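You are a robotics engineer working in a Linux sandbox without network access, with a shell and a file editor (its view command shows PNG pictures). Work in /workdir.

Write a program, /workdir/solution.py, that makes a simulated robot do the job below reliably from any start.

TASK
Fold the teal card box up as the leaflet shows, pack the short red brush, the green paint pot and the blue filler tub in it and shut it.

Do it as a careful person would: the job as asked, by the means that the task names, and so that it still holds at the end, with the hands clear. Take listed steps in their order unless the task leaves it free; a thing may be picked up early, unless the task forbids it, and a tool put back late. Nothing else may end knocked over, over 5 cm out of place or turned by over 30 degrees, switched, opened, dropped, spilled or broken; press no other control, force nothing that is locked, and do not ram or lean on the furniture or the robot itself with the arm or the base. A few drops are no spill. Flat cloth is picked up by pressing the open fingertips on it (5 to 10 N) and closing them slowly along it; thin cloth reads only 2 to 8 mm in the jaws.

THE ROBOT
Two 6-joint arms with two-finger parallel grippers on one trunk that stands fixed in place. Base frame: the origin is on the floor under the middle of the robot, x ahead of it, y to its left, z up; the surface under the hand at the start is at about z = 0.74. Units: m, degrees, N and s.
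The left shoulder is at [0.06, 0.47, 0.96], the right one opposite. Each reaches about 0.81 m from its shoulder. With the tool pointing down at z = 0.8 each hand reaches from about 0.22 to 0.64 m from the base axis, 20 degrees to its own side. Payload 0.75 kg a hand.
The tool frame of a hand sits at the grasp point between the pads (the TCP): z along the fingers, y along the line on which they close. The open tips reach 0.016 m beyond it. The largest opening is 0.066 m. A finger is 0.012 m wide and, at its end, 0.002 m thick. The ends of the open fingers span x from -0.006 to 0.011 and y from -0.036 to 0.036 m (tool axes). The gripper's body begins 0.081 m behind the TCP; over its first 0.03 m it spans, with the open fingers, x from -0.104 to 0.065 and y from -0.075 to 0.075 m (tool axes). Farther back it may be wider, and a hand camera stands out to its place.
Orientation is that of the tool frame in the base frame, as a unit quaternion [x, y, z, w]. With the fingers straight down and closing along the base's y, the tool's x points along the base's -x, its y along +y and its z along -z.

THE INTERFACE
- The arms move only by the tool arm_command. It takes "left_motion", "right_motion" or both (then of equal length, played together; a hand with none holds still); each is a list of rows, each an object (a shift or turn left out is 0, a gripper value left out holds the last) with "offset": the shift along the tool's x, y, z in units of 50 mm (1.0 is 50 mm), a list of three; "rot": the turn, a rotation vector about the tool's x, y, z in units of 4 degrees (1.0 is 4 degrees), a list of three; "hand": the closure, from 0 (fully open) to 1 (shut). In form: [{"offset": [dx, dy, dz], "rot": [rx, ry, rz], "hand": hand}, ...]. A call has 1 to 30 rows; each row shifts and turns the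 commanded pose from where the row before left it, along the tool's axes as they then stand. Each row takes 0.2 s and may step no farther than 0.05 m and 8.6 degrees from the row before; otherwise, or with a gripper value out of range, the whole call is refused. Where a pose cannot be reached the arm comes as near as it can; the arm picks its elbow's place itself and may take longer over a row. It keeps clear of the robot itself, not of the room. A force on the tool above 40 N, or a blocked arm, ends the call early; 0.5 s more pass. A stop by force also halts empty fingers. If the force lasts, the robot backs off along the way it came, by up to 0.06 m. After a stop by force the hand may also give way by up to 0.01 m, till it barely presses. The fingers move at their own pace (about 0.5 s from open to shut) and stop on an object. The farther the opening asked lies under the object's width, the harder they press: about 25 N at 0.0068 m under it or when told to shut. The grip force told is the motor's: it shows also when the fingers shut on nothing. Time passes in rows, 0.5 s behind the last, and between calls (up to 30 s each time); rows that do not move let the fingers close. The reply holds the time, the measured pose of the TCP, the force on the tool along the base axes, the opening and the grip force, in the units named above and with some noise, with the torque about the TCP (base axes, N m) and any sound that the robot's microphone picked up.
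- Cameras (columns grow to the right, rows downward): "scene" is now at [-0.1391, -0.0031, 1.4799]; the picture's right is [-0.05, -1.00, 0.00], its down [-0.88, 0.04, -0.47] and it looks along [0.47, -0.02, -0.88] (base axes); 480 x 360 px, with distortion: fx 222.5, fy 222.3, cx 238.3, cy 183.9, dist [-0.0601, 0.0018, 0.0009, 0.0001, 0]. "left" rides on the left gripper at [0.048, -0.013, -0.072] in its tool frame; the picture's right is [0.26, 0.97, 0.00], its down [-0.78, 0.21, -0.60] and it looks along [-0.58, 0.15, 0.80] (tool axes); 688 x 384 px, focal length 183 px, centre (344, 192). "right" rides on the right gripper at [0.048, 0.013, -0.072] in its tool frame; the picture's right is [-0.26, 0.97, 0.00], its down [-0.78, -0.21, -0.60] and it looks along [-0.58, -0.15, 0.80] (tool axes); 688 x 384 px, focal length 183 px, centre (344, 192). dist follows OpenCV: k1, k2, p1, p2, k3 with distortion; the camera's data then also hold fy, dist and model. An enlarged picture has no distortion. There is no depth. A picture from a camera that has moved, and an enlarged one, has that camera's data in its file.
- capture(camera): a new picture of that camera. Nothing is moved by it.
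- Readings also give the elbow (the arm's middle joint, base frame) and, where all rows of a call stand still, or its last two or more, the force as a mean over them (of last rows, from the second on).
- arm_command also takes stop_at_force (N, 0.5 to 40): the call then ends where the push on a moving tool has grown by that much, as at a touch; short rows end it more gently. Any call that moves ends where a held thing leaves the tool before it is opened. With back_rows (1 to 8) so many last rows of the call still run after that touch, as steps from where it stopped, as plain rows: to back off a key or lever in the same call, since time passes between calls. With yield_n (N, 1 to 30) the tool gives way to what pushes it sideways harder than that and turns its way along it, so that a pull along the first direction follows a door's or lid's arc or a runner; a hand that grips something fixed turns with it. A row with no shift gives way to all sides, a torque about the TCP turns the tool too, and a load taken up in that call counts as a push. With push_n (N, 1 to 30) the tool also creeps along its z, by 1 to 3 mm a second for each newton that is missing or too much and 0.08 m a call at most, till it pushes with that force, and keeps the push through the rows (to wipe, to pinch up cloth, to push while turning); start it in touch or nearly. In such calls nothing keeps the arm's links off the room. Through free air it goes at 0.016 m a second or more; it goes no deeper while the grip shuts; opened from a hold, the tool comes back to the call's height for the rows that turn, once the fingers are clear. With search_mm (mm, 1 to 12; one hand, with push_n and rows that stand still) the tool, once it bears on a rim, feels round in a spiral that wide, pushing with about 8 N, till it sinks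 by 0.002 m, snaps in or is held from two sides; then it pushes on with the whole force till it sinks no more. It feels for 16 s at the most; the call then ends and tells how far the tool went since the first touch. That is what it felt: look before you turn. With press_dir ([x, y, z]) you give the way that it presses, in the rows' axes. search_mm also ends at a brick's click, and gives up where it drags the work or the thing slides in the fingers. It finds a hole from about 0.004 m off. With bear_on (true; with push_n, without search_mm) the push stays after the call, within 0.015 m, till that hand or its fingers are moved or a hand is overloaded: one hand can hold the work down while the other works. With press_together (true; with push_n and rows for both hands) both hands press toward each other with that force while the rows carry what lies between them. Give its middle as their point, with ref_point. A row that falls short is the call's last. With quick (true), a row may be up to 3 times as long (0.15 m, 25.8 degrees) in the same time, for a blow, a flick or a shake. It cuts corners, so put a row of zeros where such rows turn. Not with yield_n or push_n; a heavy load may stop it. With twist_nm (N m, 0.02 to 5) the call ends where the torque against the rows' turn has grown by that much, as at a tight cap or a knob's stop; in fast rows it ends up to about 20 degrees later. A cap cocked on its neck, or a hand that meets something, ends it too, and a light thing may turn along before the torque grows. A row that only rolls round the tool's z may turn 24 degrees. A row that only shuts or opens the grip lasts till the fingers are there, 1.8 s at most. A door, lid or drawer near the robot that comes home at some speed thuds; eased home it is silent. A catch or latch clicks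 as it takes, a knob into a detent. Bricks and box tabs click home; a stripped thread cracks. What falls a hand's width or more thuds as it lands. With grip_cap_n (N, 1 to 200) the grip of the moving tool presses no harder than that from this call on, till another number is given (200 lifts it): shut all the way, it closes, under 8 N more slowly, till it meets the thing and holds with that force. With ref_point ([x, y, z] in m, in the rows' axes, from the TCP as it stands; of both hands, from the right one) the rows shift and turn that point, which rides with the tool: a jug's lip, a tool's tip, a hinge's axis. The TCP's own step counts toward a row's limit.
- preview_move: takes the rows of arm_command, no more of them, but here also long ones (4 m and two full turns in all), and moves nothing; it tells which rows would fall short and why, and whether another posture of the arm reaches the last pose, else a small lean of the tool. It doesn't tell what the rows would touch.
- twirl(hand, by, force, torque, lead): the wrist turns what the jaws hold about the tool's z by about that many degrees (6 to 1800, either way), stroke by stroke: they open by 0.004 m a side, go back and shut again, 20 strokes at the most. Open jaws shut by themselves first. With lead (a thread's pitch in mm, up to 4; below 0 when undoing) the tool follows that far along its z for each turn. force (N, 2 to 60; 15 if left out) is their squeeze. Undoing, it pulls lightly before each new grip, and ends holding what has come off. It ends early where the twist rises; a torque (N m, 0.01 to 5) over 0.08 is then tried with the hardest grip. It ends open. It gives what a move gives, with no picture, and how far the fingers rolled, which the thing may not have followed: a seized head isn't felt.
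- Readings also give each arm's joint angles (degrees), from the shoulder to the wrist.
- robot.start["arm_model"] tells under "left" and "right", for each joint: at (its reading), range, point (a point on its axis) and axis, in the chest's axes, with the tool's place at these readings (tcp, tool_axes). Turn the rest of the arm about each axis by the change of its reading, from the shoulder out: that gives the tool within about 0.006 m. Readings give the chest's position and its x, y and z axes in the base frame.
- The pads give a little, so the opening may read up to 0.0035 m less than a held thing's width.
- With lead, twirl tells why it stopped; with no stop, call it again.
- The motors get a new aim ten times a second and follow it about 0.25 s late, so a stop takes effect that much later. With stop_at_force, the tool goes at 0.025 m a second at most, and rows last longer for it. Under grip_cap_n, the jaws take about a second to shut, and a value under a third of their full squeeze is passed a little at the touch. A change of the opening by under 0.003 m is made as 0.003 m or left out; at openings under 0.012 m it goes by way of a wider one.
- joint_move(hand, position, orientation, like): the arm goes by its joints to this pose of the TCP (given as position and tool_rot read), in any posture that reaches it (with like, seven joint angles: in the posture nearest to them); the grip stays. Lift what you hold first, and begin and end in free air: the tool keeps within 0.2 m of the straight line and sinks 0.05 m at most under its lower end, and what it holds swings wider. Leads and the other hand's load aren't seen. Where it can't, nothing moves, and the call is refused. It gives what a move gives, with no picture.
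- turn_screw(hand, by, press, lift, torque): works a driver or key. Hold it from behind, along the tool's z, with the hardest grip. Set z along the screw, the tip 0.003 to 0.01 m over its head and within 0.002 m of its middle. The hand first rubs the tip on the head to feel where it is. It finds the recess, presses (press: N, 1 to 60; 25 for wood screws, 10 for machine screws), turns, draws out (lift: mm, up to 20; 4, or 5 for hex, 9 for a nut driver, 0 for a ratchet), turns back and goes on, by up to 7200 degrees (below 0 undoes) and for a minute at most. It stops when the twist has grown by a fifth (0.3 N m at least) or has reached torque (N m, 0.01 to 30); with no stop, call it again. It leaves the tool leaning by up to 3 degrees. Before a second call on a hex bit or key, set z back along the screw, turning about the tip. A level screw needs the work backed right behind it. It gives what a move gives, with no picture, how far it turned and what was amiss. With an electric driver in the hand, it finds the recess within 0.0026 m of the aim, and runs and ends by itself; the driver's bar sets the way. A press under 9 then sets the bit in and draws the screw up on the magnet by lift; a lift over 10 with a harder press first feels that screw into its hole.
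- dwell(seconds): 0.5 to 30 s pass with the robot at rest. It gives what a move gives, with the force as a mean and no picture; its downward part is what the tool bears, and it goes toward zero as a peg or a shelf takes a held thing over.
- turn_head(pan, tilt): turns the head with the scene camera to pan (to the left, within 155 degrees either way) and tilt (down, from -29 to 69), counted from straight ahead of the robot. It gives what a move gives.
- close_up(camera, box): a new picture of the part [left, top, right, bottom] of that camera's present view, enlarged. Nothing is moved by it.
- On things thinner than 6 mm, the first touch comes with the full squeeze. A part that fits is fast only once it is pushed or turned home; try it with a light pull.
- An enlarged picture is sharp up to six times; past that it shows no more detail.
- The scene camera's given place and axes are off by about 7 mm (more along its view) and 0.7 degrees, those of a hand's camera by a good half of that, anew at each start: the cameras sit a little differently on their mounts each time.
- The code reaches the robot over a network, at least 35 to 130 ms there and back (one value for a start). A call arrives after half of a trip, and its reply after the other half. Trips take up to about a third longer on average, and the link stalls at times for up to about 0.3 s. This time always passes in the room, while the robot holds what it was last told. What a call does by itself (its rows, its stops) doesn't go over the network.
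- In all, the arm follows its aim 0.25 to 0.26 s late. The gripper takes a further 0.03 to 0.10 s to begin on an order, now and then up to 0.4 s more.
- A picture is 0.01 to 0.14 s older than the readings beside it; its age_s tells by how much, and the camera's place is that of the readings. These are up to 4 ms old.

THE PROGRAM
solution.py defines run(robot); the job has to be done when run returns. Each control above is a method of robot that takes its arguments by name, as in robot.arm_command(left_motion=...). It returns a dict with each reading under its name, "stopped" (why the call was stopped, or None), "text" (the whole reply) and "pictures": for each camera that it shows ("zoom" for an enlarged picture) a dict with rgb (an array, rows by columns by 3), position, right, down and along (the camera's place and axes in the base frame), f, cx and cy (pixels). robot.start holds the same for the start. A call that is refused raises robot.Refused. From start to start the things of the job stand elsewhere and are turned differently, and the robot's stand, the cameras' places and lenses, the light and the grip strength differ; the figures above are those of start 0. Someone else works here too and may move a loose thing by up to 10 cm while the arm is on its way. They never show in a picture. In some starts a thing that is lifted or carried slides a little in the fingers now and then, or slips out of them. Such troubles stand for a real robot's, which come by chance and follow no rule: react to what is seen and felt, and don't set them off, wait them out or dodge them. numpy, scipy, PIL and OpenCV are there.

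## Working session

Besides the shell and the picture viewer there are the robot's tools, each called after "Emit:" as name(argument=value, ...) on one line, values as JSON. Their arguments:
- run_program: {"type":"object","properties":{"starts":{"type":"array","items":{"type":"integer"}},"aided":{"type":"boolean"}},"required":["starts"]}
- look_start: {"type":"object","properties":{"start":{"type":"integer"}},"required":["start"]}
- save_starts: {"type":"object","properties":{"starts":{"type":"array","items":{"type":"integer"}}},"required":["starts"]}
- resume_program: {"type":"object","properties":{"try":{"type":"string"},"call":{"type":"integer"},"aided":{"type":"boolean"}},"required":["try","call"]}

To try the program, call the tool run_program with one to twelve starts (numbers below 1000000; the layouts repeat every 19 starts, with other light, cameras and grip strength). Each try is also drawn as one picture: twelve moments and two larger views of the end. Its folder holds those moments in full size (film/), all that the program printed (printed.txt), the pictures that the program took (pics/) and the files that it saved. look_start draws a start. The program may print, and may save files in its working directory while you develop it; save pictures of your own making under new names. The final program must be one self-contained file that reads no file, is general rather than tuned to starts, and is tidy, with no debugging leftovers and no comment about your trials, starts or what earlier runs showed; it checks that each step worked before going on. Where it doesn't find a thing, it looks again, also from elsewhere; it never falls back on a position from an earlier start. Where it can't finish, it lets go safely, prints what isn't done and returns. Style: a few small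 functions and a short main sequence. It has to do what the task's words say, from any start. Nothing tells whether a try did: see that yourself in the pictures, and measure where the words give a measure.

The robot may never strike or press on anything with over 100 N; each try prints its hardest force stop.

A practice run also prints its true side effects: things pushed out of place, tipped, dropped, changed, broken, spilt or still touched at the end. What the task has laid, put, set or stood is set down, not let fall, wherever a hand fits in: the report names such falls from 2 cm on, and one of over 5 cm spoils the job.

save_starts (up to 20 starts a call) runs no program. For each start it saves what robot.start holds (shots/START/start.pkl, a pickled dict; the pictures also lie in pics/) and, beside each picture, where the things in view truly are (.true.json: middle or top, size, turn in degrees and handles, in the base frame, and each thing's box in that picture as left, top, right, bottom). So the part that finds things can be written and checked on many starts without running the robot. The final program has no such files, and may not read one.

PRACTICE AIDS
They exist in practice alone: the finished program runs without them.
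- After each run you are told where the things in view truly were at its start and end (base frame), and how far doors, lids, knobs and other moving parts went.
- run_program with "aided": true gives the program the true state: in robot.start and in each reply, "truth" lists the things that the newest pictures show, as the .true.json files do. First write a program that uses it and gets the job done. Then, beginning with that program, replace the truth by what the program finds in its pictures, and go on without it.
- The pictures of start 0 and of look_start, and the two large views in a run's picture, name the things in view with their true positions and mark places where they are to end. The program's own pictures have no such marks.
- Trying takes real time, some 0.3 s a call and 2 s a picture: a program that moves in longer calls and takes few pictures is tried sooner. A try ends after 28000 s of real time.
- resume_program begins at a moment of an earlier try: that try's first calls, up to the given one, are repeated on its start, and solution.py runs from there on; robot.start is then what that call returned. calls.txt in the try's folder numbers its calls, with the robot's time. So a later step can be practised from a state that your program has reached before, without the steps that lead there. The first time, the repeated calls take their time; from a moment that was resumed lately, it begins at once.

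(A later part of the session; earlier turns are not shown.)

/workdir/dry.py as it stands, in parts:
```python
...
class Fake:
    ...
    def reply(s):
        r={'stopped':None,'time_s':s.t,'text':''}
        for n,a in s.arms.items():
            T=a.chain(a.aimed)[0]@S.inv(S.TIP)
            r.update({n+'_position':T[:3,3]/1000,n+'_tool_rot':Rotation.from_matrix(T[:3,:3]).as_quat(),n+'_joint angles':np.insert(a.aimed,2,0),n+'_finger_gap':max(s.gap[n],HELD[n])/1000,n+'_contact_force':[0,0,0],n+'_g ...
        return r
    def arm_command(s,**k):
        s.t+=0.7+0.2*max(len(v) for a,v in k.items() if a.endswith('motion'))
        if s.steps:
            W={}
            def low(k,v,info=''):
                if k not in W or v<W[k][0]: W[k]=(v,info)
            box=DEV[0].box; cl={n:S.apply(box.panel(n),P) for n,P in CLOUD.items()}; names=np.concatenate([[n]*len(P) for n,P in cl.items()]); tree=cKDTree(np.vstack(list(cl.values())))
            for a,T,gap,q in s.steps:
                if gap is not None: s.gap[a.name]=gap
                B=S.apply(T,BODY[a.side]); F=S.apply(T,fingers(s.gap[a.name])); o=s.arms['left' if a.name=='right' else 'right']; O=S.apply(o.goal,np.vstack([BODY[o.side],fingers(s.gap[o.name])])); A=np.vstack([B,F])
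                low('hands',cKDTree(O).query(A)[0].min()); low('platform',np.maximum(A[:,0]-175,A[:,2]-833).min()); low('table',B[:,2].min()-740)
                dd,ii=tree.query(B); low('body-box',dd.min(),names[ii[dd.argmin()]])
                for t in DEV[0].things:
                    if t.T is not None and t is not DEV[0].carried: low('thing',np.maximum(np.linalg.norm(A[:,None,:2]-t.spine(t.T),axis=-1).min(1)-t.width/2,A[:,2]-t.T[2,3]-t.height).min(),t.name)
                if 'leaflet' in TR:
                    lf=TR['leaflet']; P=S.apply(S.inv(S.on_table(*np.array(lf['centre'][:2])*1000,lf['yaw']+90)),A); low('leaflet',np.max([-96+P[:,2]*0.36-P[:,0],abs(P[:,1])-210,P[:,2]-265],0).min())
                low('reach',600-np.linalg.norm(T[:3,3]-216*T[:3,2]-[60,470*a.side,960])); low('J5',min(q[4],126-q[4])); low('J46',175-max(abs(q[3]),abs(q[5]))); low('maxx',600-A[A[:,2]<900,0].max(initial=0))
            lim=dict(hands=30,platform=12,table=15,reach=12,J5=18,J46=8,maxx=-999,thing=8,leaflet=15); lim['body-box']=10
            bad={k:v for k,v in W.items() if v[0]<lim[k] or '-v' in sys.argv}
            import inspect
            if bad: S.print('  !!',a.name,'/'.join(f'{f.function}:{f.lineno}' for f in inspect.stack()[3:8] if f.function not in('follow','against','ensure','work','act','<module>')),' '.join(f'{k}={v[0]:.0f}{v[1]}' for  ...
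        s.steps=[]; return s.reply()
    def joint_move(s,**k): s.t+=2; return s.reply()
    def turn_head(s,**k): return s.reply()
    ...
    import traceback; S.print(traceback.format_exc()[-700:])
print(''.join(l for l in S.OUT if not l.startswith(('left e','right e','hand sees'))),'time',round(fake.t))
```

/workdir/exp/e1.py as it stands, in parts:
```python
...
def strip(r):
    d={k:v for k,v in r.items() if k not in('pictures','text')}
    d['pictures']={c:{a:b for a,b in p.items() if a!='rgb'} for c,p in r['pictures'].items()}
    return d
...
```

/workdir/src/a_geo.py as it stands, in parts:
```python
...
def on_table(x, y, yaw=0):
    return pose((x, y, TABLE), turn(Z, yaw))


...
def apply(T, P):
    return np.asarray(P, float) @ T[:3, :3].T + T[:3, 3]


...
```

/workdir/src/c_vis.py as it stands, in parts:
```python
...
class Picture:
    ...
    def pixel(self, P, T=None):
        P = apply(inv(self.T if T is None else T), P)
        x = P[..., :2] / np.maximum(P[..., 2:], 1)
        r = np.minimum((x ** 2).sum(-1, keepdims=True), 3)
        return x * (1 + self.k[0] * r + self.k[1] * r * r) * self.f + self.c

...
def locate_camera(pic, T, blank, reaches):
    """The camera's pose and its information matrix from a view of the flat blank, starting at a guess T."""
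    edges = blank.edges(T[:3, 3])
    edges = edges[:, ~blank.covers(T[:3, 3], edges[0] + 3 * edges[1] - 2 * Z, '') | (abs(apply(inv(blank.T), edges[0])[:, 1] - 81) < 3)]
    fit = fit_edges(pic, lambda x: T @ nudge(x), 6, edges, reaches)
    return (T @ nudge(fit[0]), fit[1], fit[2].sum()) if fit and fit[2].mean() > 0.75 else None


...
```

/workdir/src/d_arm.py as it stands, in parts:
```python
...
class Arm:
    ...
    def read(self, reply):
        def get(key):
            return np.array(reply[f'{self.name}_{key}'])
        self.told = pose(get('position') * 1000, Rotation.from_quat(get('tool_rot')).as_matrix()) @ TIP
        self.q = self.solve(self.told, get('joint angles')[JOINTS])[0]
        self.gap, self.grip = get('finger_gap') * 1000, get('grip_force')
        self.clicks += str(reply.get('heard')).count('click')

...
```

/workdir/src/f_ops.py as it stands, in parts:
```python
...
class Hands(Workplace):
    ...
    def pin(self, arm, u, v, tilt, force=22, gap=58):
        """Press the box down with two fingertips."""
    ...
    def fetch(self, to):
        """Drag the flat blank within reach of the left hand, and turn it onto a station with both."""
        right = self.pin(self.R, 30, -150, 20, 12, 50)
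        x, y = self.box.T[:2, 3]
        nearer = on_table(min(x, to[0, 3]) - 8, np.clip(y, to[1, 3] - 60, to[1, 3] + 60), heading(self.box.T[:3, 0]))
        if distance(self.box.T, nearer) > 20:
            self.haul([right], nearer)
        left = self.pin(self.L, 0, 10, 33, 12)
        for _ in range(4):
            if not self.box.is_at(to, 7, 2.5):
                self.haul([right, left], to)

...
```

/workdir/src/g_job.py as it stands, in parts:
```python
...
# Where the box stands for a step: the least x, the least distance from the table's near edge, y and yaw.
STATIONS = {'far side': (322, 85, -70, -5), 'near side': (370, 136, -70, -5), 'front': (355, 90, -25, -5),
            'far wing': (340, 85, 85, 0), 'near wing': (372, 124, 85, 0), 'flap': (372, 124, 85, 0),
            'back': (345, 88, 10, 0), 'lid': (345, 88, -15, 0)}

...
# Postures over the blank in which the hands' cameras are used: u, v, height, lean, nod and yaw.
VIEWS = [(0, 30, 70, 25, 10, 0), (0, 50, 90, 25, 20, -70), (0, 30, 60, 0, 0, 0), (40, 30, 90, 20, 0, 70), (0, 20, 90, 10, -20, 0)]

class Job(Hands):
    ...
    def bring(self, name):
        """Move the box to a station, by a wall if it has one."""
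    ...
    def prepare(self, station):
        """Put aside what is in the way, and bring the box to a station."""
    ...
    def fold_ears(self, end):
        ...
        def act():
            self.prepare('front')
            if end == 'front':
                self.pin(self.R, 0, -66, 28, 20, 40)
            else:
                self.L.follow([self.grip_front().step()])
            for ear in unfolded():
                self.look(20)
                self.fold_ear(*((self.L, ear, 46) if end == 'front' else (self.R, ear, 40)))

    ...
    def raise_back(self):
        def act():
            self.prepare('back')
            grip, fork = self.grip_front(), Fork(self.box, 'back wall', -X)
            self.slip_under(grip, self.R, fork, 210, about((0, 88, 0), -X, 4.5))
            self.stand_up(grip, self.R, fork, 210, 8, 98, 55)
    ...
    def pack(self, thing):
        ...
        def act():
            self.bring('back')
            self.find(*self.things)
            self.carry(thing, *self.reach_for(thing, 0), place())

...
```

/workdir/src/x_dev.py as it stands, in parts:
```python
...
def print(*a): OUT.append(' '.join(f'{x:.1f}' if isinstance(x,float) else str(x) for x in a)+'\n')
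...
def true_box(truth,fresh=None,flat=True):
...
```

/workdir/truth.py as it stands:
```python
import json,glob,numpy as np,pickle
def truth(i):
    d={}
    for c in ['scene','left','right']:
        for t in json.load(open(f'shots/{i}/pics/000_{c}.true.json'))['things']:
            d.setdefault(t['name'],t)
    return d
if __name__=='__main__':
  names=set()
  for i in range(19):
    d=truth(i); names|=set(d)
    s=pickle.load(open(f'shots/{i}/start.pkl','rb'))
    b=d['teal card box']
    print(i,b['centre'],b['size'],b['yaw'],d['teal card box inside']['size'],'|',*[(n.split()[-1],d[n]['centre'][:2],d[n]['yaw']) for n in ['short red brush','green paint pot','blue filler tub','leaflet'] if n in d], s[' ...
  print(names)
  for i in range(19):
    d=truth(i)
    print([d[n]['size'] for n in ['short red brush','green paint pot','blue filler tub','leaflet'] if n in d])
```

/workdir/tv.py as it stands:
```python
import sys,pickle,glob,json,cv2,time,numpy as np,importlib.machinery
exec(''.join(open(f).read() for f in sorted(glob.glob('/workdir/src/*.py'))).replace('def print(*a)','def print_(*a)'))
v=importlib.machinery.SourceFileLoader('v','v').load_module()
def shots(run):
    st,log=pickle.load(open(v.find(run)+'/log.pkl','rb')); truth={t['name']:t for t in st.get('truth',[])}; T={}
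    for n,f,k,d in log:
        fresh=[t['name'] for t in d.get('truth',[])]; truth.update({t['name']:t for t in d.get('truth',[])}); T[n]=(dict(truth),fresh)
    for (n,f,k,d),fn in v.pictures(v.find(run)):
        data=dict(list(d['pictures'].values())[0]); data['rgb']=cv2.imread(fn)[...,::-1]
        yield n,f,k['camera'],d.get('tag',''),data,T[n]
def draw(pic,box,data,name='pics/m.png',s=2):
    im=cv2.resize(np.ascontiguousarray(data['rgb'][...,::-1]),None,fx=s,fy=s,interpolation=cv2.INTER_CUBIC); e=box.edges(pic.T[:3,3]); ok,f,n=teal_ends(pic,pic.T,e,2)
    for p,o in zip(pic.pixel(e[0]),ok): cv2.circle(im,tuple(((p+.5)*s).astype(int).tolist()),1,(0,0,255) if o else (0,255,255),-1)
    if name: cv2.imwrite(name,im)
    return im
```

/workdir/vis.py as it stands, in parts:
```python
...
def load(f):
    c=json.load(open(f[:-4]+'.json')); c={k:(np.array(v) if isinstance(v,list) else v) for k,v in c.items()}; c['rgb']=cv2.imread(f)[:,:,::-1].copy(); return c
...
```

```bash
cd /workdir && python3 - <<'E'
def sub(f,a,b):
    s=open(f).read(); assert a in s,(f,a); open(f,'w').write(s.replace(a,b))
sub('src/g_job.py',"(0, 50, 90, 25, 20, -70)","(0, 50, 90, 20, 10, -70)")
sub('src/g_job.py',"""'near side': (370, 136, -70, -5), 'front': (355, 90, -25, -5),
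            'far wing': (340, 85, 85, 0), 'near wing': (372, 124, 85, 0), 'flap': (372, 124, 85, 0),
            'back': (345, 88, 10, 0), 'lid': (345, 88, -15, 0)}""","""'near side': (380, 136, -70, -5), 'front': (355, 90, -25, -5),
            'back': (362, 90, 10, 0), 'far wing': (340, 85, 85, 0), 'near wing': (374, 124, 85, 0),
            'flap': (374, 124, 85, 0), 'packing': (345, 88, 10, 0), 'lid': (345, 88, -15, 0)}""")
sub('src/g_job.py',"""            self.prepare('front')
            if end ==""","""            self.prepare(end)
            if end ==""")
sub('src/g_job.py',"self.prepare('back')","self.prepare('packing')")
sub('src/g_job.py',"self.bring('back')","self.bring('packing')")
sub('src/f_ops.py',"self.pin(self.L, 0, 10, 33, 12)","self.pin(self.L, 0, 10, 28, 12)")
sub('dry.py',"lim=dict(hands=30,platform=12,table=15,reach=12,J5=18,J46=8,maxx=-999,thing=8,leaflet=15); lim['body-box']=10","lim=dict(hands=11,platform=9,table=15,reach=8,J5=15,J46=8,maxx=-999,thing=5,leaflet=15); lim['body-box']=8")
sub('dry.py',"print(''.join(l for l in S.OUT if not l.startswith(('left e','right e','hand sees'))),'time',round(fake.t))","""O=[l for l in S.OUT if not l.startswith(('left e','right e','hand sees','span'))]; O=[l for l,m in zip(O,O[1:]+['==']) if not(l.strip().startswith('==') and not m.startswith('  !!'))]
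print('#####',N); print(''.join(O),'time',round(fake.t))""")
sub('dry.py',"for a,T,gap,q in s.steps:","for a,T,gap,q in s.steps[::-1][::1 if len(s.steps)<8 else 3][::-1]:")
sub('dry.py',"                if gap is not None: s.gap[a.name]=gap\n","                if gap is not None: s.gap[a.name]=gap\n")
sub('dry.py',"        s.steps=[]; return s.reply()\n    def joint_move","        for a,T,gap,q in s.steps:\n            if gap is not None: s.gap[a.name]=gap\n        s.steps=[]; return s.reply()\n    def joint_move")
E
./mk 99 && time (seq 0 18 | OMP_NUM_THREADS=1 xargs -P2 -I{} sh -c './dry.py {} > /tmp/dry{}.txt 2>&1'); for i in $(seq 0 18); do cat /tmp/dry$i.txt; done | cut -c1-170
```

```text
##### 0
edges 231.0 452.0
   carry green pot [413. 160.] 0.0 nod 6.6 -> [278. 266.]
== 4 folding the near side up t 162.0
  !! right break_in:914 platform=8 q [ 65.  34. 102.  -8.  34. -14.]
  !! right go:574/sweep:933 platform=6 q [ 65.  33. 102.  -8.  34. -14.]
  !! left sweep:934 platform=6 q [ 46.  52.  73.  40.  39. -77.]
   carry red brush [380. 311.] -38.0 nod 0.0 -> [345. -32.]
   carry blue tub [491. 271.] 0.0 nod 20.0 -> [381.  26.]
   carry green pot [278. 266.] 0.0 nod 0.0 -> [309.  26.]
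 time 823
##### 1
edges 246.0 299.0
   carry red brush [428.  90.] 43.0 nod 9.6 -> [368. 260.]
   carry blue tub [458. -15.] -20.0 nod 15.8 -> [461.6 260. ]
putting the green pot aside: the left hand cannot reach [552. -44. 815.]
putting the green pot aside: the left hand cannot reach [552. -44. 815.]
putting the green pot aside: the left hand cannot reach [552. -44. 815.]
putting the green pot aside: the left hand cannot reach [552. -44. 815.]
putting the green pot aside: the left hand cannot reach [552. -44. 815.]
laying the blank ready: putting the green pot aside
putting the green pot aside: the left hand cannot reach [552. -44. 815.]
putting the green pot aside: the left hand cannot reach [552. -44. 815.]
putting the green pot aside: the left hand cannot reach [552. -44. 815.]
putting the green pot aside: the left hand cannot reach [552. -44. 815.]
putting the green pot aside: the left hand cannot reach [552. -44. 815.]
laying the blank ready: putting the green pot aside
putting the green pot aside: the left hand cannot reach [552. -44. 815.]
putting the green pot aside: the left hand cannot reach [552. -44. 815.]
putting the green pot aside: the left hand cannot reach [552. -44. 815.]
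putting the green pot aside: the left hand cannot reach [552. -44. 815.]
putting the green pot aside: the left hand cannot reach [552. -44. 815.]
laying the blank ready: putting the green pot aside
putting the green pot aside: the left hand cannot reach [552. -44. 815.]
putting the green pot aside: the left hand cannot reach [552. -44. 815.]
putting the green pot aside: the left hand cannot reach [552. -44. 815.]
putting the green pot aside: the left hand cannot reach [552. -44. 815.]
putting the green pot aside: the left hand cannot reach [552. -44. 815.]
laying the blank ready: putting the green pot aside
putting the green pot aside: the left hand cannot reach [552. -44. 815.]
putting the green pot aside: the left hand cannot reach [552. -44. 815.]
putting the green pot aside: the left hand cannot reach [552. -44. 815.]
putting the green pot aside: the left hand cannot reach [552. -44. 815.]
putting the green pot aside: the left hand cannot reach [552. -44. 815.]
laying the blank ready: putting the green pot aside
t):
  File "/workdir/./dry.py", line 89, in <module>
    try: S.work(d)
         ~~~~~~^^^
  File "/workdir/solution.py", line 1346, in work
    job.get_ready()
    ~~~~~~~~~~~~~^^
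  File "/workdir/solution.py", line 1247, in get_ready
    self.ensure('laying the blank ready', again, lambda: min(len(self.L.views), len(self.R.views)) >= 4)
    ~~~~~~~~~~~^^^^^^^^^^^^^^^^^^^^^^^^^^^^^^^^^^^^^^^^^^^^^^^^^^^^^^^^^^^^^^^^^^^^^^^^^^^^^^^^^^^^^^^^^
  File "/workdir/solution.py", line 1427, in ensure
    try: Job.ensure(s,what,act,done,tries)
         ~~~~~~~~~~^^^^^^^^^^^^^^^^^^^^^^^
  File "/workdir/solution.py", line 712, in ensure
    raise Trouble(what)
solution.Trouble: laying the blank ready

 time 66
##### 2
edges 231.0 347.0
   carry blue tub [442.  51.] 0.0 nod 15.8 -> [461.6 266. ]
   carry red brush [313.  47.] -13.0 nod 0.0 -> [368. 266.]
   carry green pot [490. -18.] -40.0 nod 20.0 -> [282. 242.]
== 4 folding the near side up t 202.9
  !! right break_in:914 platform=8 q [ 65.  34. 102.  -8.  34. -14.]
  !! right go:574/sweep:933 platform=6 q [ 65.  33. 102.  -8.  34. -14.]
  !! left sweep:934 platform=6 q [ 46.  52.  73.  40.  39. -77.]
   carry red brush [368. 266.] 0.0 nod 0.0 -> [345. -32.]
   carry blue tub [461.6 266. ] 0.0 nod 16.3 -> [381.  26.]
   carry green pot [282. 242.] 0.0 nod 0.0 -> [309.  26.]
 time 863
##### 3
edges 294.0 401.0
   carry red brush [455. 165.] 23.0 nod 15.0 -> [394.5 266. ]
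   carry green pot [558.  84.] 0.0 nod 20.0 -> [330. 320.]
  !! left carry:1154/carry:83 J5=13 q [ 37.  16. 142. -66.  13. 101.]
  !! left carry:1157/carry:83 J5=13 q [ 37.   4. 141. -34.  21.  67.]
  !! right haul:875/fetch:886/bring:1193/prepare:1239/again:1243 J5=12 q [ 29.  19. 139.  62.  12. -93.]
laying the blank ready: the left hand cannot reach [ 376. -121.  815.]
  !! right clear_hands:696/get_ready:1247 J5=12 q [ 27.   8. 141.  39.  18. -71.]
  !! right pin:862/fetch:882/bring:1193/prepare:1239 J5=12 q [ 29.  19. 139.  62.  12. -93.]
laying the blank ready: the left hand cannot reach [ 376. -121.  815.]
  !! right clear_hands:696/get_ready:1247 J5=12 q [ 27.   8. 141.  39.  18. -71.]
  !! right pin:862/fetch:882/bring:1193/prepare:1239 J5=12 q [ 29.  19. 139.  62.  12. -93.]
laying the blank ready: the left hand cannot reach [ 376. -121.  815.]
  !! right clear_hands:696/get_ready:1247 J5=12 q [ 27.   8. 141.  39.  18. -71.]
  !! right pin:862/fetch:882/bring:1193/prepare:1239 J5=12 q [ 29.  19. 139.  62.  12. -93.]
laying the blank ready: the left hand cannot reach [ 376. -121.  815.]
  !! right clear_hands:696/get_ready:1247 J5=12 q [ 27.   8. 141.  39.  18. -71.]
  !! right pin:862/fetch:882/bring:1193/prepare:1239 J5=12 q [ 29.  19. 139.  62.  12. -93.]
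laying the blank ready: the left hand cannot reach [ 376. -121.  815.]
  !! right clear_hands:696/get_ready:1247 J5=12 q [ 27.   8. 141.  39.  18. -71.]
t):
  File "/workdir/./dry.py", line 89, in <module>
    try: S.work(d)
         ~~~~~~^^^
  File "/workdir/solution.py", line 1346, in work
    job.get_ready()
    ~~~~~~~~~~~~~^^
  File "/workdir/solution.py", line 1247, in get_ready
    self.ensure('laying the blank ready', again, lambda: min(len(self.L.views), len(self.R.views)) >= 4)
    ~~~~~~~~~~~^^^^^^^^^^^^^^^^^^^^^^^^^^^^^^^^^^^^^^^^^^^^^^^^^^^^^^^^^^^^^^^^^^^^^^^^^^^^^^^^^^^^^^^^^
  File "/workdir/solution.py", line 1427, in ensure
    try: Job.ensure(s,what,act,done,tries)
         ~~~~~~~~~~^^^^^^^^^^^^^^^^^^^^^^^
  File "/workdir/solution.py", line 712, in ensure
    raise Trouble(what)
solution.Trouble: laying the blank ready

 time 128
##### 4
edges 231.0 494.0
   carry green pot [284. 169.] 0.0 nod 0.0 -> [278. 248.]
  !! right pin:862/fetch:882/bring:1193/prepare:1239 J5=6 q [ 50.  20. 135.  29.   6. -36.]
  !! right haul:875/fetch:886/bring:1193/prepare:1239/again:1243 platform=-6 J5=3 q [ 54.  19. 138.  25.   3. -29.]
  !! left haul:875/fetch:890/bring:1193/prepare:1239/again:1243 platform=2 J5=5 q [ 58.  49.  76.  29.  35. -59.]
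== 4 folding the near side up t 164.9
  !! right break_in:914 platform=8 q [ 65.  34. 102.  -8.  34. -14.]
  !! right go:574/sweep:933 platform=6 q [ 65.  33. 102.  -8.  34. -14.]
  !! left sweep:934 platform=6 q [ 46.  52.  73.  40.  39. -77.]
   carry red brush [298. 301.] -28.0 nod 0.0 -> [345. -32.]
  !! left go:574/carry:1142/carry:83 thing=-7green pot q [ 35.  19. 133.   0.  28.   7.]
   carry blue tub [436. 267.] 0.0 nod 11.2 -> [381.  26.]
   carry green pot [278. 248.] 0.0 nod 0.0 -> [309.  26.]
 time 825
##### 5
edges 234.0 299.0
   carry green pot [342. 218.] 0.0 nod 0.0 -> [278. 260.]
   carry blue tub [415.  49.] 0.0 nod 15.8 -> [461.6 260. ]
   carry red brush [331.  39.] -85.0 nod 0.0 -> [368. 260.]
  !! right pin:862/fetch:882/bring:1193/prepare:1239 platform=0 q [   1.   12.  156.   76.   19. -144.]
  !! right haul:875/fetch:886/bring:1193/prepare:1239/again:1243 platform=-6 J5=12 q [  35.   14.  150.   93.   12. -128.]
  !! left haul:875/fetch:890/bring:1193/prepare:1239/again:1243 J5=13 q [ 58.  49.  76.  29.  35. -59.]
== 4 folding the near side up t 199.3
  !! right slide:907/bring:1195/prepare:1239 leaflet=11 q [ 44.  56.  52.  -0.  72. -41.]
  !! right clear_hands:696/bring:1196/prepare:1239 leaflet=11 q [ 44.  53.  50.  -0.  77. -41.]
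  !! right break_in:914 platform=8 q [ 65.  34. 102.  -8.  34. -14.]
  !! right go:574/sweep:933 platform=6 q [ 65.  33. 102.  -8.  34. -14.]
  !! left sweep:934 platform=6 q [ 46.  52.  73.  40.  39. -77.]
== 9 folding the far wing up t 487.7
  !! left sweep:934 leaflet=15 q [ 59.  58.  60.  25.  38. -47.]
   carry red brush [368. 260.] 0.0 nod 0.0 -> [345. -32.]
   carry blue tub [461.6 260. ] 0.0 nod 16.3 -> [381.  26.]
   carry green pot [278. 260.] 0.0 nod 0.0 -> [309.  26.]
== 16 shutting the lid t 768.4
  !! right press_lid:1048/tuck_flap:1103 leaflet=14 q [ 39.  58.  56.  47.  70. 103.]
 time 860
##### 6
edges 249.0 347.0
   carry blue tub [469. 218.] 0.0 nod 17.8 -> [458.7 266. ]
   carry green pot [315. 193.] 0.0 nod 0.0 -> [284. 266.]
   carry red brush [418.  25.] -34.0 nod 7.6 -> [368. 296.]
   carry red brush [368. 296.] 0.0 nod 0.0 -> [345. -32.]
   carry blue tub [458.7 266. ] 0.0 nod 15.7 -> [381.  26.]
   carry green pot [284. 266.] 0.0 nod 0.0 -> [309.  26.]
 time 857
##### 7
edges 231.0 350.0
   carry red brush [359. 228.] 42.0 nod 0.0 -> [368. 266.]
   carry green pot [399.  72.] 0.0 nod 3.8 -> [278. 266.]
   carry blue tub [319.  57.] 0.0 nod 15.8 -> [461.6 266. ]
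== 4 folding the near side up t 199.9
  !! right break_in:914 platform=8 q [ 65.  34. 102.  -8.  34. -14.]
  !! right go:574/sweep:933 platform=6 q [ 65.  33. 102.  -8.  34. -14.]
  !! left sweep:934 platform=6 q [ 46.  52.  73.  40.  39. -77.]
   carry red brush [368. 266.] 0.0 nod 0.0 -> [345. -32.]
   carry blue tub [461.6 266. ] 0.0 nod 16.3 -> [381.  26.]
   carry green pot [278. 266.] 0.0 nod 0.0 -> [309.  26.]
 time 860
##### 8
edges 246.0 449.0
   carry green pot [550. 143.] 0.0 nod 20.0 -> [282. 266.]
   carry blue tub [322. 141.] 0.0 nod 15.8 -> [497.6 278. ]
  !! right haul:875/fetch:886/bring:1193/prepare:1239/again:1243 J5=12 q [  34.   17.  142.   70.   12. -102.]
== 4 folding the near side up t 182.4
  !! right go:574/sweep:933 platform=8 q [ 65.  33. 102.  -8.  35. -14.]
  !! left sweep:934 platform=8 q [ 46.  52.  73.  40.  40. -77.]
   carry red brush [446. 276.] -70.0 nod 13.2 -> [345. -32.]
  !! left go:574/carry:1142/carry:83 thing=-11blue tub q [ 22.  32. 108.  18.  32. -63.]
   carry blue tub [497.6 278. ] 0.0 nod 20.0 -> [381.  26.]
   carry green pot [282. 266.] 0.0 nod 0.0 -> [309.  26.]
 time 844
##### 9
edges 231.0 299.0
   carry red brush [339. 183.] -23.0 nod 0.0 -> [368. 260.]
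   carry green pot [348.  70.] 20.0 nod 0.0 -> [278. 260.]
   carry blue tub [343.  -7.] 0.0 nod 15.8 -> [461.6 260. ]
  !! right haul:875/fetch:886/bring:1193/prepare:1239/again:1243 J5=12 q [  31.   16.  145.   77.   12. -113.]
  !! left haul:875/fetch:890/bring:1193/prepare:1239/again:1243 J5=14 q [ 58.  49.  76.  29.  35. -59.]
== 4 folding the near side up t 199.5
  !! right slide:907/bring:1195/prepare:1239 leaflet=-3 q [ 44.  56.  52.  -0.  72. -41.]
  !! right clear_hands:696/bring:1196/prepare:1239 leaflet=-3 q [ 44.  53.  50.  -0.  77. -41.]
  !! right break_in:914 platform=8 q [ 65.  34. 102.  -8.  34. -14.]
  !! right go:574/sweep:933 platform=6 q [ 65.  33. 102.  -8.  34. -14.]
  !! left sweep:934 platform=6 q [ 46.  52.  73.  40.  39. -77.]
== 5 folding the front ears in t 265.1
  !! left travel:587/fold_ear:967 leaflet=3 q [ 43.  54.  61.  17.  60. -60.]
  !! left fold_ear:968 leaflet=3 q [ 48.  49.  71.  17.  54. -56.]
== 8 folding the back ears in t 421.1
  !! right travel:587/fold_ear:967 leaflet=8 q [ 42.  50.  70.  17.  55. -57.]
  !! right fold_ear:968 leaflet=8 q [ 46.  46.  77.  17.  50. -54.]
== 9 folding the far wing up t 487.7
  !! right travel:587 leaflet=13 q [ 33.  39.  86.  13.  58. -63.]
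  !! right break_in:914 leaflet=4 q [ 33.  42.  86.  13.  55. -64.]
  !! left break_in:915 leaflet=6 q [ 59.  57.  60.  25.  38. -47.]
  !! left break_in:918 leaflet=10 q [ 59.  57.  60.  25.  38. -47.]
  !! right go:574/sweep:933 leaflet=2 q [ 30.  40.  90.  23.  51. -74.]
  !! left sweep:934 leaflet=1 q [ 59.  57.  60.  25.  38. -47.]
  !! left sweep:937 leaflet=9 q [ 59.  57.  60.  25.  38. -47.]
  !! left sweep:949 leaflet=7 q [ 59.  57.  60.  25.  38. -47.]
  !! right go:574/sweep:950 leaflet=10 q [ 29.  36.  86.  23.  64. -70.]
   carry red brush [368. 260.] 0.0 nod 0.0 -> [345. -32.]
   carry blue tub [461.6 260. ] 0.0 nod 16.3 -> [381.  26.]
   carry green pot [278. 260.] 0.0 nod 0.0 -> [309.  26.]
== 16 shutting the lid t 768.4
  !! left swing_lid:1059 leaflet=14 q [ 42.  44.  81.  36.  39. 106.]
  !! right press_lid:1048/tuck_flap:1094 leaflet=12 q [ 39.  55.  59.  47.  69. 102.]
  !! right press_lid:1048/tuck_flap:1099 leaflet=8 q [ 39.  56.  58.  47.  69. 102.]
  !! right press_lid:1048/tuck_flap:1101 leaflet=2 q [ 39.  58.  57.  47.  68. 101.]
  !! right press_lid:1048/tuck_flap:1103 leaflet=-0 q [ 39.  58.  56.  47.  70. 103.]
  !! right go:574/tuck_flap:1104 leaflet=6 q [33. 44. 70. 46. 72. 99.]
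 time 860
##### 10
edges 246.0 350.0
   carry red brush [450. 161.] -93.0 nod 14.0 -> [369. 266.]
   carry green pot [294.  62.] 0.0 nod 0.0 -> [284. 242.]
   carry blue tub [485.  38.] 0.0 nod 20.0 -> [462. 266.]
== 4 folding the near side up t 201.3
  !! right go:574/sweep:933 platform=8 q [ 65.  33. 102.  -8.  35. -14.]
  !! left sweep:934 platform=8 q [ 46.  52.  73.  40.  40. -77.]
   carry red brush [369. 266.] 0.0 nod 0.0 -> [345. -32.]
   carry blue tub [462. 266.] 0.0 nod 16.4 -> [381.  26.]
   carry green pot [284. 242.] 0.0 nod 0.0 -> [309.  26.]
 time 862
##### 11
edges 231.0 404.0
   carry blue tub [350. 255.] -40.0 nod 15.8 -> [461.6 266. ]
  !! left go:574/carry:1142/carry:83 J5=13 q [ 36.  21. 130.   5.  13.  -9.]
  !! left carry:1143/carry:83 J5=13 q [ 36.  21. 130.   5.  13.  -9.]
   carry red brush [307. 168.] 33.0 nod 0.0 -> [368. 266.]
   carry green pot [398.  83.] 0.0 nod 3.6 -> [278. 266.]
== 4 folding the near side up t 195.5
  !! right break_in:914 platform=8 q [ 65.  34. 102.  -8.  34. -14.]
  !! right go:574/sweep:933 platform=6 q [ 65.  33. 102.  -8.  34. -14.]
  !! left sweep:934 platform=6 q [ 46.  52.  73.  40.  39. -77.]
   carry red brush [368. 266.] 0.0 nod 0.0 -> [345. -32.]
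   carry blue tub [461.6 266. ] 0.0 nod 16.3 -> [381.  26.]
   carry green pot [278. 266.] 0.0 nod 0.0 -> [309.  26.]
 time 856
##### 12
edges 234.0 347.0
   carry blue tub [498. 192.] 0.0 nod 20.0 -> [456. 266.]
   carry green pot [318. 134.] 0.0 nod 0.0 -> [278. 266.]
   carry red brush [439. 121.] 2.0 nod 11.8 -> [368. 296.]
  !! right pin:862/fetch:882/bring:1193/prepare:1239 J5=13 q [ 29.  19. 139.  62.  13. -95.]
  !! right haul:875/fetch:886/bring:1193/prepare:1239/again:1243 platform=7 J5=9 q [  35.   15.  147.   91.    9. -118.]
  !! left haul:875/fetch:890/bring:1193/prepare:1239/again:1243 J5=11 q [ 58.  49.  76.  29.  35. -59.]
== 4 folding the near side up t 194.9
  !! right break_in:914 platform=8 q [ 65.  34. 102.  -8.  34. -14.]
  !! right go:574/sweep:933 platform=6 q [ 65.  33. 102.  -8.  34. -14.]
  !! left sweep:934 platform=6 q [ 46.  52.  73.  40.  39. -77.]
   carry red brush [368. 296.] 0.0 nod 0.0 -> [345. -32.]
   carry blue tub [456. 266.] 0.0 nod 15.2 -> [381.  26.]
   carry green pot [278. 266.] 0.0 nod 0.0 -> [309.  26.]
 time 856
##### 13
edges 231.0 401.0
   carry red brush [351. 240.] -40.0 nod 0.0 -> [368. 266.]
   carry blue tub [454. 214.] 0.0 nod 15.8 -> [461.6 266. ]
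   carry green pot [451. 106.] 0.0 nod 14.2 -> [273.3 266. ]
== 4 folding the near side up t 195.3
  !! right break_in:914 platform=8 q [ 65.  34. 102.  -8.  34. -14.]
  !! right go:574/sweep:933 platform=6 q [ 65.  33. 102.  -8.  34. -14.]
  !! left sweep:934 platform=6 q [ 46.  52.  73.  40.  39. -77.]
   carry red brush [368. 266.] 0.0 nod 0.0 -> [345. -32.]
   carry blue tub [461.6 266. ] 0.0 nod 16.3 -> [381.  26.]
   carry green pot [273.3 266. ] 0.0 nod 0.0 -> [309.  26.]
 time 856
##### 14
edges 246.0 449.0
   carry red brush [347. 243.] -28.0 nod 0.0 -> [368. 266.]
   carry green pot [540. 153.] 0.0 nod 20.0 -> [282. 242.]
   carry blue tub [320. 125.] 0.0 nod 15.8 -> [461.6 266. ]
== 4 folding the near side up t 197.7
  !! right go:574/sweep:933 platform=8 q [ 65.  33. 102.  -8.  35. -14.]
  !! left sweep:934 platform=8 q [ 46.  52.  73.  40.  40. -77.]
   carry red brush [368. 266.] 0.0 nod 0.0 -> [345. -32.]
   carry blue tub [461.6 266. ] 0.0 nod 16.3 -> [381.  26.]
   carry green pot [282. 242.] 0.0 nod 0.0 -> [309.  26.]
 time 858
##### 15
  !! right clear_hands:697/bearings:74/get_ready:1245 leaflet=-75 q [ 12. -16. 130.   0.  67.  12.]
edges 231.0 347.0
== 1 locating the hands t 7.3
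  !! right travel:587/calibrate:788/<lambda>:1246 leaflet=-105 q [ 31.   4. 143.  56.  19. -21.]
  !! right travel:587/calibrate:788/<lambda>:1246 leaflet=-103 q [ 30.  -1. 142.  32.  23.  73.]
  !! right clear_hands:697/calibrate:794/<lambda>:1246 leaflet=-108 q [ 12. -16. 130.   0.  67.  12.]
   carry red brush [445. 223.] 40.0 nod 13.0 -> [368. 266.]
   carry blue tub [291. 141.] 0.0 nod 15.8 -> [461.6 266. ]
   carry green pot [389.  54.] 0.0 nod 1.8 -> [278. 266.]
  !! right travel:587/hover:852/pin:860/fetch:882 leaflet=-157 q [   6.    8.  136.   33.   39. -111.]
  !! right pin:862/fetch:882/bring:1193/prepare:1239 leaflet=-192 q [   6.   19.  137.   44.   29. -125.]
  !! right haul:875/fetch:886/bring:1193/prepare:1239/again:1243 leaflet=-179 q [  24.   21.  133.   48.   25. -110.]
  !! left haul:875/fetch:890/bring:1193/prepare:1239/again:1243 leaflet=-100 q [ 58.  49.  76.  29.  35. -59.]
  !! right clear_hands:696/bring:1196/prepare:1239/again:1243 leaflet=-67 q [ 31.  16. 128.  35.  29. -84.]
  !! right clear_hands:697/bring:1196/prepare:1239/again:1243 leaflet=-94 q [ 12. -16. 130.   0.  67.  12.]
  !! right travel:587/calibrate:788/again:1244 leaflet=-102 q [ 51.  15. 118.  11.  25. 112.]
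  !! right travel:587/calibrate:788/again:1244 leaflet=14 q [55. 31. 93.  0. 56. 55.]
  !! right clear_hands:697/calibrate:794/again:1244 leaflet=-78 q [ 12. -16. 130.   0.  67.  12.]
== 3 folding the far side up t 143.8
  !! right travel:587 leaflet=-87 q [ 38.  41.  82.  13.  58. -54.]
  !! right clear_hands:697/fold:1265 leaflet=-80 q [ 12. -16. 130.   0.  67.  12.]
== 4 folding the near side up t 199.1
  !! right travel:587/hover:852/grip_wall:894/grip:84 leaflet=-77 q [ 49.  44.  69.  -0.  67. -36.]
  !! right clear_hands:697/bring:1196/prepare:1239 leaflet=-75 q [ 12. -16. 130.   0.  67.  12.]
  !! right travel:587 leaflet=-85 q [ 65.  31. 102.  -8.  37. -15.]
  !! right break_in:914 platform=8 q [ 65.  34. 102.  -8.  34. -14.]
  !! right go:574/sweep:933 platform=6 q [ 65.  33. 102.  -8.  34. -14.]
  !! left sweep:934 platform=6 q [ 46.  52.  73.  40.  39. -77.]
  !! right clear_hands:697/fold:1265 leaflet=-82 q [ 12. -16. 130.   0.  67.  12.]
== 5 folding the front ears in t 264.7
  !! right travel:587/hover:852/grip_wall:894/grip:84 leaflet=-85 q [ 60.  34.  88.  -0.  58. -25.]
  !! right clear_hands:697/bring:1196/prepare:1239 leaflet=-75 q [ 12. -16. 130.   0.  67.  12.]
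  !! right travel:587/hover:852/pin:860 leaflet=-83 q [ 45.  26. 109.  39.  29. -72.]
  !! right clear_hands:697/fold_ears:1286 leaflet=-86 q [ 12. -16. 130.   0.  67.  12.]
== 6 raising the front wall t 333.2
  !! right travel:587/hover:852/grip_wall:894/grip:84 leaflet=-75 q [ 65.  39.  79.  -0.  63. -20.]
  !! right clear_hands:697/fold_front:1300 leaflet=-86 q [ 12. -16. 130.   0.  67.  12.]
== 7 rolling the front wall over the ears t 374.6
  !! right travel:587/hover:852/pin:860/roll:1299 leaflet=-83 q [ 45.  26. 109.  39.  29. -72.]
  !! right clear_hands:697/fold_front:1301 leaflet=-86 q [ 12. -16. 130.   0.  67.  12.]
== 8 folding the back ears in t 420.7
  !! right travel:587/fold_ear:967 leaflet=-82 q [ 42.  50.  70.  17.  55. -57.]
  !! right clear_hands:697/fold_ears:1286 leaflet=-82 q [ 12. -16. 130.   0.  67.  12.]
== 9 folding the far wing up t 487.3
  !! right travel:587 leaflet=-88 q [ 33.  39.  86.  13.  58. -63.]
  !! right break_in:914 leaflet=14 q [ 33.  42.  86.  13.  55. -64.]
  !! left break_in:915 leaflet=14 q [ 59.  57.  60.  25.  38. -47.]
  !! left break_in:918 leaflet=14 q [ 59.  57.  60.  25.  38. -47.]
  !! left break_in:921 leaflet=14 q [ 59.  57.  60.  25.  38. -47.]
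  !! right go:574/sweep:933 leaflet=-3 q [ 30.  40.  90.  23.  51. -74.]
  !! left sweep:934 leaflet=-3 q [ 59.  57.  60.  25.  38. -47.]
  !! left sweep:937 leaflet=-3 q [ 59.  57.  60.  25.  38. -47.]
  !! left sweep:946 leaflet=-3 q [ 59.  57.  60.  25.  38. -47.]
  !! left sweep:949 leaflet=-3 q [ 59.  57.  60.  25.  38. -47.]
  !! right go:574/sweep:950 leaflet=-3 q [ 29.  36.  86.  23.  64. -70.]
  !! right clear_hands:697/fold:1265 leaflet=-81 q [ 12. -16. 130.   0.  67.  12.]
== 10 folding the near wing up t 546.9
  !! right travel:587 leaflet=-100 q [ 54.  18. 126.  -4.  25. -33.]
  !! right break_in:914 leaflet=14 q [ 54.  23. 126.  -5.  20. -32.]
  !! left break_in:915 leaflet=14 q [ 55.  64.  47.  24.  45. -48.]
  !! left break_in:918 leaflet=14 q [ 55.  64.  47.  24.  45. -48.]
  !! left break_in:921 leaflet=14 q [ 55.  64.  47.  24.  45. -48.]
  !! right go:574/sweep:933 leaflet=14 q [ 55.  21. 126.  -5.  21. -31.]
  !! left sweep:934 leaflet=14 q [ 55.  64.  47.  24.  45. -48.]
  !! left sweep:937 leaflet=14 q [ 55.  64.  47.  24.  45. -48.]
  !! left sweep:946 leaflet=14 q [ 55.  64.  47.  24.  45. -48.]
  !! left sweep:949 leaflet=14 q [ 55.  64.  47.  24.  45. -48.]
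  !! right go:574/sweep:950 leaflet=14 q [ 57.  12. 127. -16.  27. -21.]
  !! right clear_hands:697/fold:1265 leaflet=-90 q [ 12. -16. 130.   0.  67.  12.]
== 11 folding the flap up t 607.5
  !! right travel:587 leaflet=-93 q [ 35.  25. 112.  11.  38.  27.]
  !! right break_in:914 leaflet=-42 q [ 35.  29. 112.  12.  35.  25.]
  !! left break_in:915 leaflet=-41 q [ 54.  60.  55.  25.  43. -51.]
  !! left break_in:918 leaflet=-37 q [ 54.  60.  55.  25.  43. -51.]
  !! left break_in:921 leaflet=-39 q [ 54.  60.  55.  25.  43. -51.]
  !! right go:574/sweep:933 leaflet=-45 q [ 34.  28. 113.  11.  35.  25.]
  !! left sweep:934 leaflet=-44 q [ 54.  60.  55.  25.  43. -51.]
  !! left sweep:937 leaflet=-36 q [ 54.  60.  55.  25.  43. -51.]
  !! left sweep:946 leaflet=-24 q [ 54.  60.  55.  25.  43. -51.]
  !! left sweep:949 leaflet=-45 q [ 54.  60.  55.  25.  43. -51.]
  !! right go:574/sweep:950 leaflet=-49 q [ 31.  19. 115.  28.  38.  10.]
  !! right clear_hands:697/fold:1265 leaflet=-92 q [ 12. -16. 130.   0.  67.  12.]
== 12 raising the back wall t 658.6
  !! right travel:587/slip_under:979 leaflet=-145 q [ 11.  25. 133.  74.  41. -56.]
  !! right slip_under:982 leaflet=-145 q [ 15.  25. 132.  77.  40. -54.]
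  !! left stand_up:989 leaflet=-121 q [53. 39. 88.  0. 53. 53.]
  !! left stand_up:994 leaflet=-12 q [53. 39. 88.  0. 53. 53.]
  !! right clear_hands:697/raise_back:1309 leaflet=-75 q [ 12. -16. 130.   0.  67.  12.]
   carry red brush [368. 266.] 0.0 nod 0.0 -> [345. -32.]
   carry blue tub [461.6 266. ] 0.0 nod 16.3 -> [381.  26.]
   carry green pot [278. 266.] 0.0 nod 0.0 -> [309.  26.]
== 16 shutting the lid t 768.2
  !! right travel:587/swing_lid:1058 leaflet=-175 q [ 2. 36. 96. 47. 83. 61.]
  !! left swing_lid:1059 leaflet=-172 q [ 42.  45.  81.  36.  39. 106.]
  !! right clear_hands:696/shut:1342 leaflet=2 q [ 30.  42.  68.  44.  78. 100.]
  !! right clear_hands:697/shut:1342 leaflet=-75 q [ 12. -16. 130.   0.  67.  12.]
 time 859
##### 16
edges 231.0 299.0
   carry blue tub [436. 201.] 0.0 nod 15.8 -> [461.6 260. ]
   carry red brush [292.  65.] -48.0 nod 0.0 -> [368. 260.]
   carry green pot [444.  54.] 0.0 nod 12.8 -> [278. 260.]
  !! right pin:862/fetch:882/bring:1193/prepare:1239 J5=15 q [   9.   12.  155.   93.   15. -139.]
  !! right haul:875/fetch:886/bring:1193/prepare:1239/again:1243 platform=-6 J5=7 q [  41.   14.  151.  123.    7. -139.]
  !! left travel:587/hover:852/pin:860/fetch:887 reach=3 q [ 58.  67.  29.  26.  73. -70.]
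laying the blank ready: the left hand cannot reach [ 319. -122.  760.]
  !! right clear_hands:696/get_ready:1247 platform=-6 J5=6 q [ 40.   1. 153.  39.   9. -55.]
  !! right clear_hands:697/get_ready:1247 reach=1 q [ 12. -16. 130.   0.  67.  12.]
  !! right travel:587/hover:852/pin:860/fetch:882 J5=14 q [ 41.  -1. 150.  24.  14. -39.]
  !! right pin:862/fetch:882/bring:1193/prepare:1239 platform=-6 J5=5 q [  41.   14.  151.  123.    7. -139.]
  !! left travel:587/hover:852/pin:860/fetch:887 reach=3 q [ 58.  67.  29.  26.  73. -70.]
laying the blank ready: the left hand cannot reach [ 319. -122.  760.]
  !! right clear_hands:696/get_ready:1247 platform=-6 J5=6 q [ 40.   1. 153.  39.   9. -55.]
  !! right clear_hands:697/get_ready:1247 reach=1 q [ 12. -16. 130.   0.  67.  12.]
  !! right travel:587/hover:852/pin:860/fetch:882 J5=14 q [ 41.  -1. 150.  24.  14. -39.]
  !! right pin:862/fetch:882/bring:1193/prepare:1239 platform=-6 J5=5 q [  41.   14.  151.  123.    7. -139.]
  !! left travel:587/hover:852/pin:860/fetch:887 reach=3 q [ 58.  67.  29.  26.  73. -70.]
laying the blank ready: the left hand cannot reach [ 319. -122.  760.]
  !! right clear_hands:696/get_ready:1247 platform=-6 J5=6 q [ 40.   1. 153.  39.   9. -55.]
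  !! right clear_hands:697/get_ready:1247 reach=1 q [ 12. -16. 130.   0.  67.  12.]
  !! right travel:587/hover:852/pin:860/fetch:882 J5=14 q [ 41.  -1. 150.  24.  14. -39.]
  !! right pin:862/fetch:882/bring:1193/prepare:1239 platform=-6 J5=5 q [  41.   14.  151.  123.    7. -139.]
  !! left travel:587/hover:852/pin:860/fetch:887 reach=3 q [ 58.  67.  29.  26.  73. -70.]
laying the blank ready: the left hand cannot reach [ 319. -122.  760.]
  !! right clear_hands:696/get_ready:1247 platform=-6 J5=6 q [ 40.   1. 153.  39.   9. -55.]
  !! right clear_hands:697/get_ready:1247 reach=1 q [ 12. -16. 130.   0.  67.  12.]
  !! right travel:587/hover:852/pin:860/fetch:882 J5=14 q [ 41.  -1. 150.  24.  14. -39.]
  !! right pin:862/fetch:882/bring:1193/prepare:1239 platform=-6 J5=5 q [  41.   14.  151.  123.    7. -139.]
  !! left travel:587/hover:852/pin:860/fetch:887 reach=3 q [ 58.  67.  29.  26.  73. -70.]
laying the blank ready: the left hand cannot reach [ 319. -122.  760.]
  !! right clear_hands:696/get_ready:1247 platform=-6 J5=6 q [ 40.   1. 153.  39.   9. -55.]
  !! right clear_hands:697/get_ready:1247 reach=1 q [ 12. -16. 130.   0.  67.  12.]
t):
  File "/workdir/./dry.py", line 89, in <module>
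    try: S.work(d)
         ~~~~~~^^^
  File "/workdir/solution.py", line 1346, in work
    job.get_ready()
    ~~~~~~~~~~~~~^^
  File "/workdir/solution.py", line 1247, in get_ready
    self.ensure('laying the blank ready', again, lambda: min(len(self.L.views), len(self.R.views)) >= 4)
    ~~~~~~~~~~~^^^^^^^^^^^^^^^^^^^^^^^^^^^^^^^^^^^^^^^^^^^^^^^^^^^^^^^^^^^^^^^^^^^^^^^^^^^^^^^^^^^^^^^^^
  File "/workdir/solution.py", line 1427, in ensure
    try: Job.ensure(s,what,act,done,tries)
         ~~~~~~~~~~^^^^^^^^^^^^^^^^^^^^^^^
  File "/workdir/solution.py", line 712, in ensure
    raise Trouble(what)
solution.Trouble: laying the blank ready

 time 177
##### 17
  !! right clear_hands:697/bearings:74/get_ready:1245 reach=5 J5=14 q [ 12. -16. 130.   0.  67.  12.]
edges 231.0 494.0
   carry red brush [398. 197.] 30.0 nod 3.6 -> [368. 254.]
  !! right haul:875/fetch:886/bring:1193/prepare:1239/again:1243 J5=15 q [ 47.  24. 126.  38.  15. -63.]
== 4 folding the near side up t 163.5
  !! right break_in:914 platform=8 q [ 65.  34. 102.  -8.  34. -14.]
  !! right go:574/sweep:933 platform=6 q [ 65.  33. 102.  -8.  34. -14.]
  !! left sweep:934 platform=6 q [ 46.  52.  73.  40.  39. -77.]
== 5 folding the front ears in t 229.1
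  !! left travel:587/fold_ear:967 leaflet=11 q [ 43.  54.  61.  17.  60. -60.]
  !! left fold_ear:968 leaflet=10 q [ 48.  49.  71.  17.  54. -56.]
   carry red brush [368. 254.] 0.0 nod 0.0 -> [345. -32.]
  !! left go:574/carry:1142/carry:83 thing=-4green pot q [ 35.  28. 114.   0.  38.  35.]
   carry blue tub [299. 372.] 0.0 nod 0.0 -> [381.  26.]
   carry green pot [378. 315.] 0.0 nod 0.0 -> [309.  26.]
 time 824
##### 18
edges 228.0 401.0
   carry blue tub [388. 102.] 0.0 nod 15.8 -> [485.6 320. ]
  !! left carry:1157/carry:83 thing=1green pot q [ 22.  24. 108. -10.  34.  30.]
== 4 folding the near side up t 165.7
  !! right break_in:914 platform=8 q [ 65.  34. 102.  -8.  34. -14.]
  !! right go:574/sweep:933 platform=6 q [ 65.  33. 102.  -8.  34. -14.]
  !! left sweep:934 platform=6 q [ 46.  52.  73.  40.  39. -77.]
   carry red brush [348. 285.] -93.0 nod 0.0 -> [345. -32.]
   carry blue tub [485.6 320. ] 0.0 nod 20.0 -> [381.  26.]
  !! left go:574/carry:1142/carry:83 thing=-0green pot q [ 23.  30. 112. -22.  21.  42.]
   carry green pot [447. 266.] 0.0 nod 13.4 -> [309.  26.]
 time 830
real	3m2.308s
user	5m59.936s
sys	0m1.095s
```

```bash
cd /workdir && cat > /tmp/l.py <<'E'
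exec(open('tv.py').read())
from truth import truth
ims=[]
for i in (9,15):
    st=pickle.load(open(f'shots/{i}/start.pkl','rb')); tr=truth(i); data=st['pictures']['scene']; pic=Picture(data); fit=locate_camera(pic,pic.T,true_box(tr),(8,5,3,2,2)); pic.T=fit[0]
    q=tr['leaflet']; print(q); T=on_table(*np.array(q['centre'][:2])*1000,q['yaw']+90)
    im=cv2.resize(np.ascontiguousarray(data['rgb'][...,::-1]),None,fx=3,fy=3,interpolation=cv2.INTER_CUBIC)
    for (x,z),c in (((-96,0),(0,0,255)),((0,265),(0,255,0)),((96,265),(255,0,0)),((96,0),(0,255,255))):
        for y in (-210,210): cv2.circle(im,tuple(((pic.pixel(apply(T,(x,y,z)))+.5)*3).astype(int).tolist()),4,c,-1)
    ims.append(im[:600,400:1300])
cv2.imwrite('pics/m.png',np.hstack(ims))
E
python3 /tmp/l.py
```

```text
{'name': 'leaflet', 'centre': [0.592, -0.037, 0.873], 'size': [0.42, 0.193, 0.265], 'yaw': -91.0, 'tilt': 0, 'foot_top_z': [0.74, 1.005], 'box': [204, 78, 323, 165]}
{'name': 'leaflet', 'centre': [0.626, -0.48, 0.873], 'size': [0.42, 0.193, 0.265], 'yaw': 90.0, 'tilt': 0, 'foot_top_z': [0.74, 1.005], 'box': [281, 87, 413, 157]}
```

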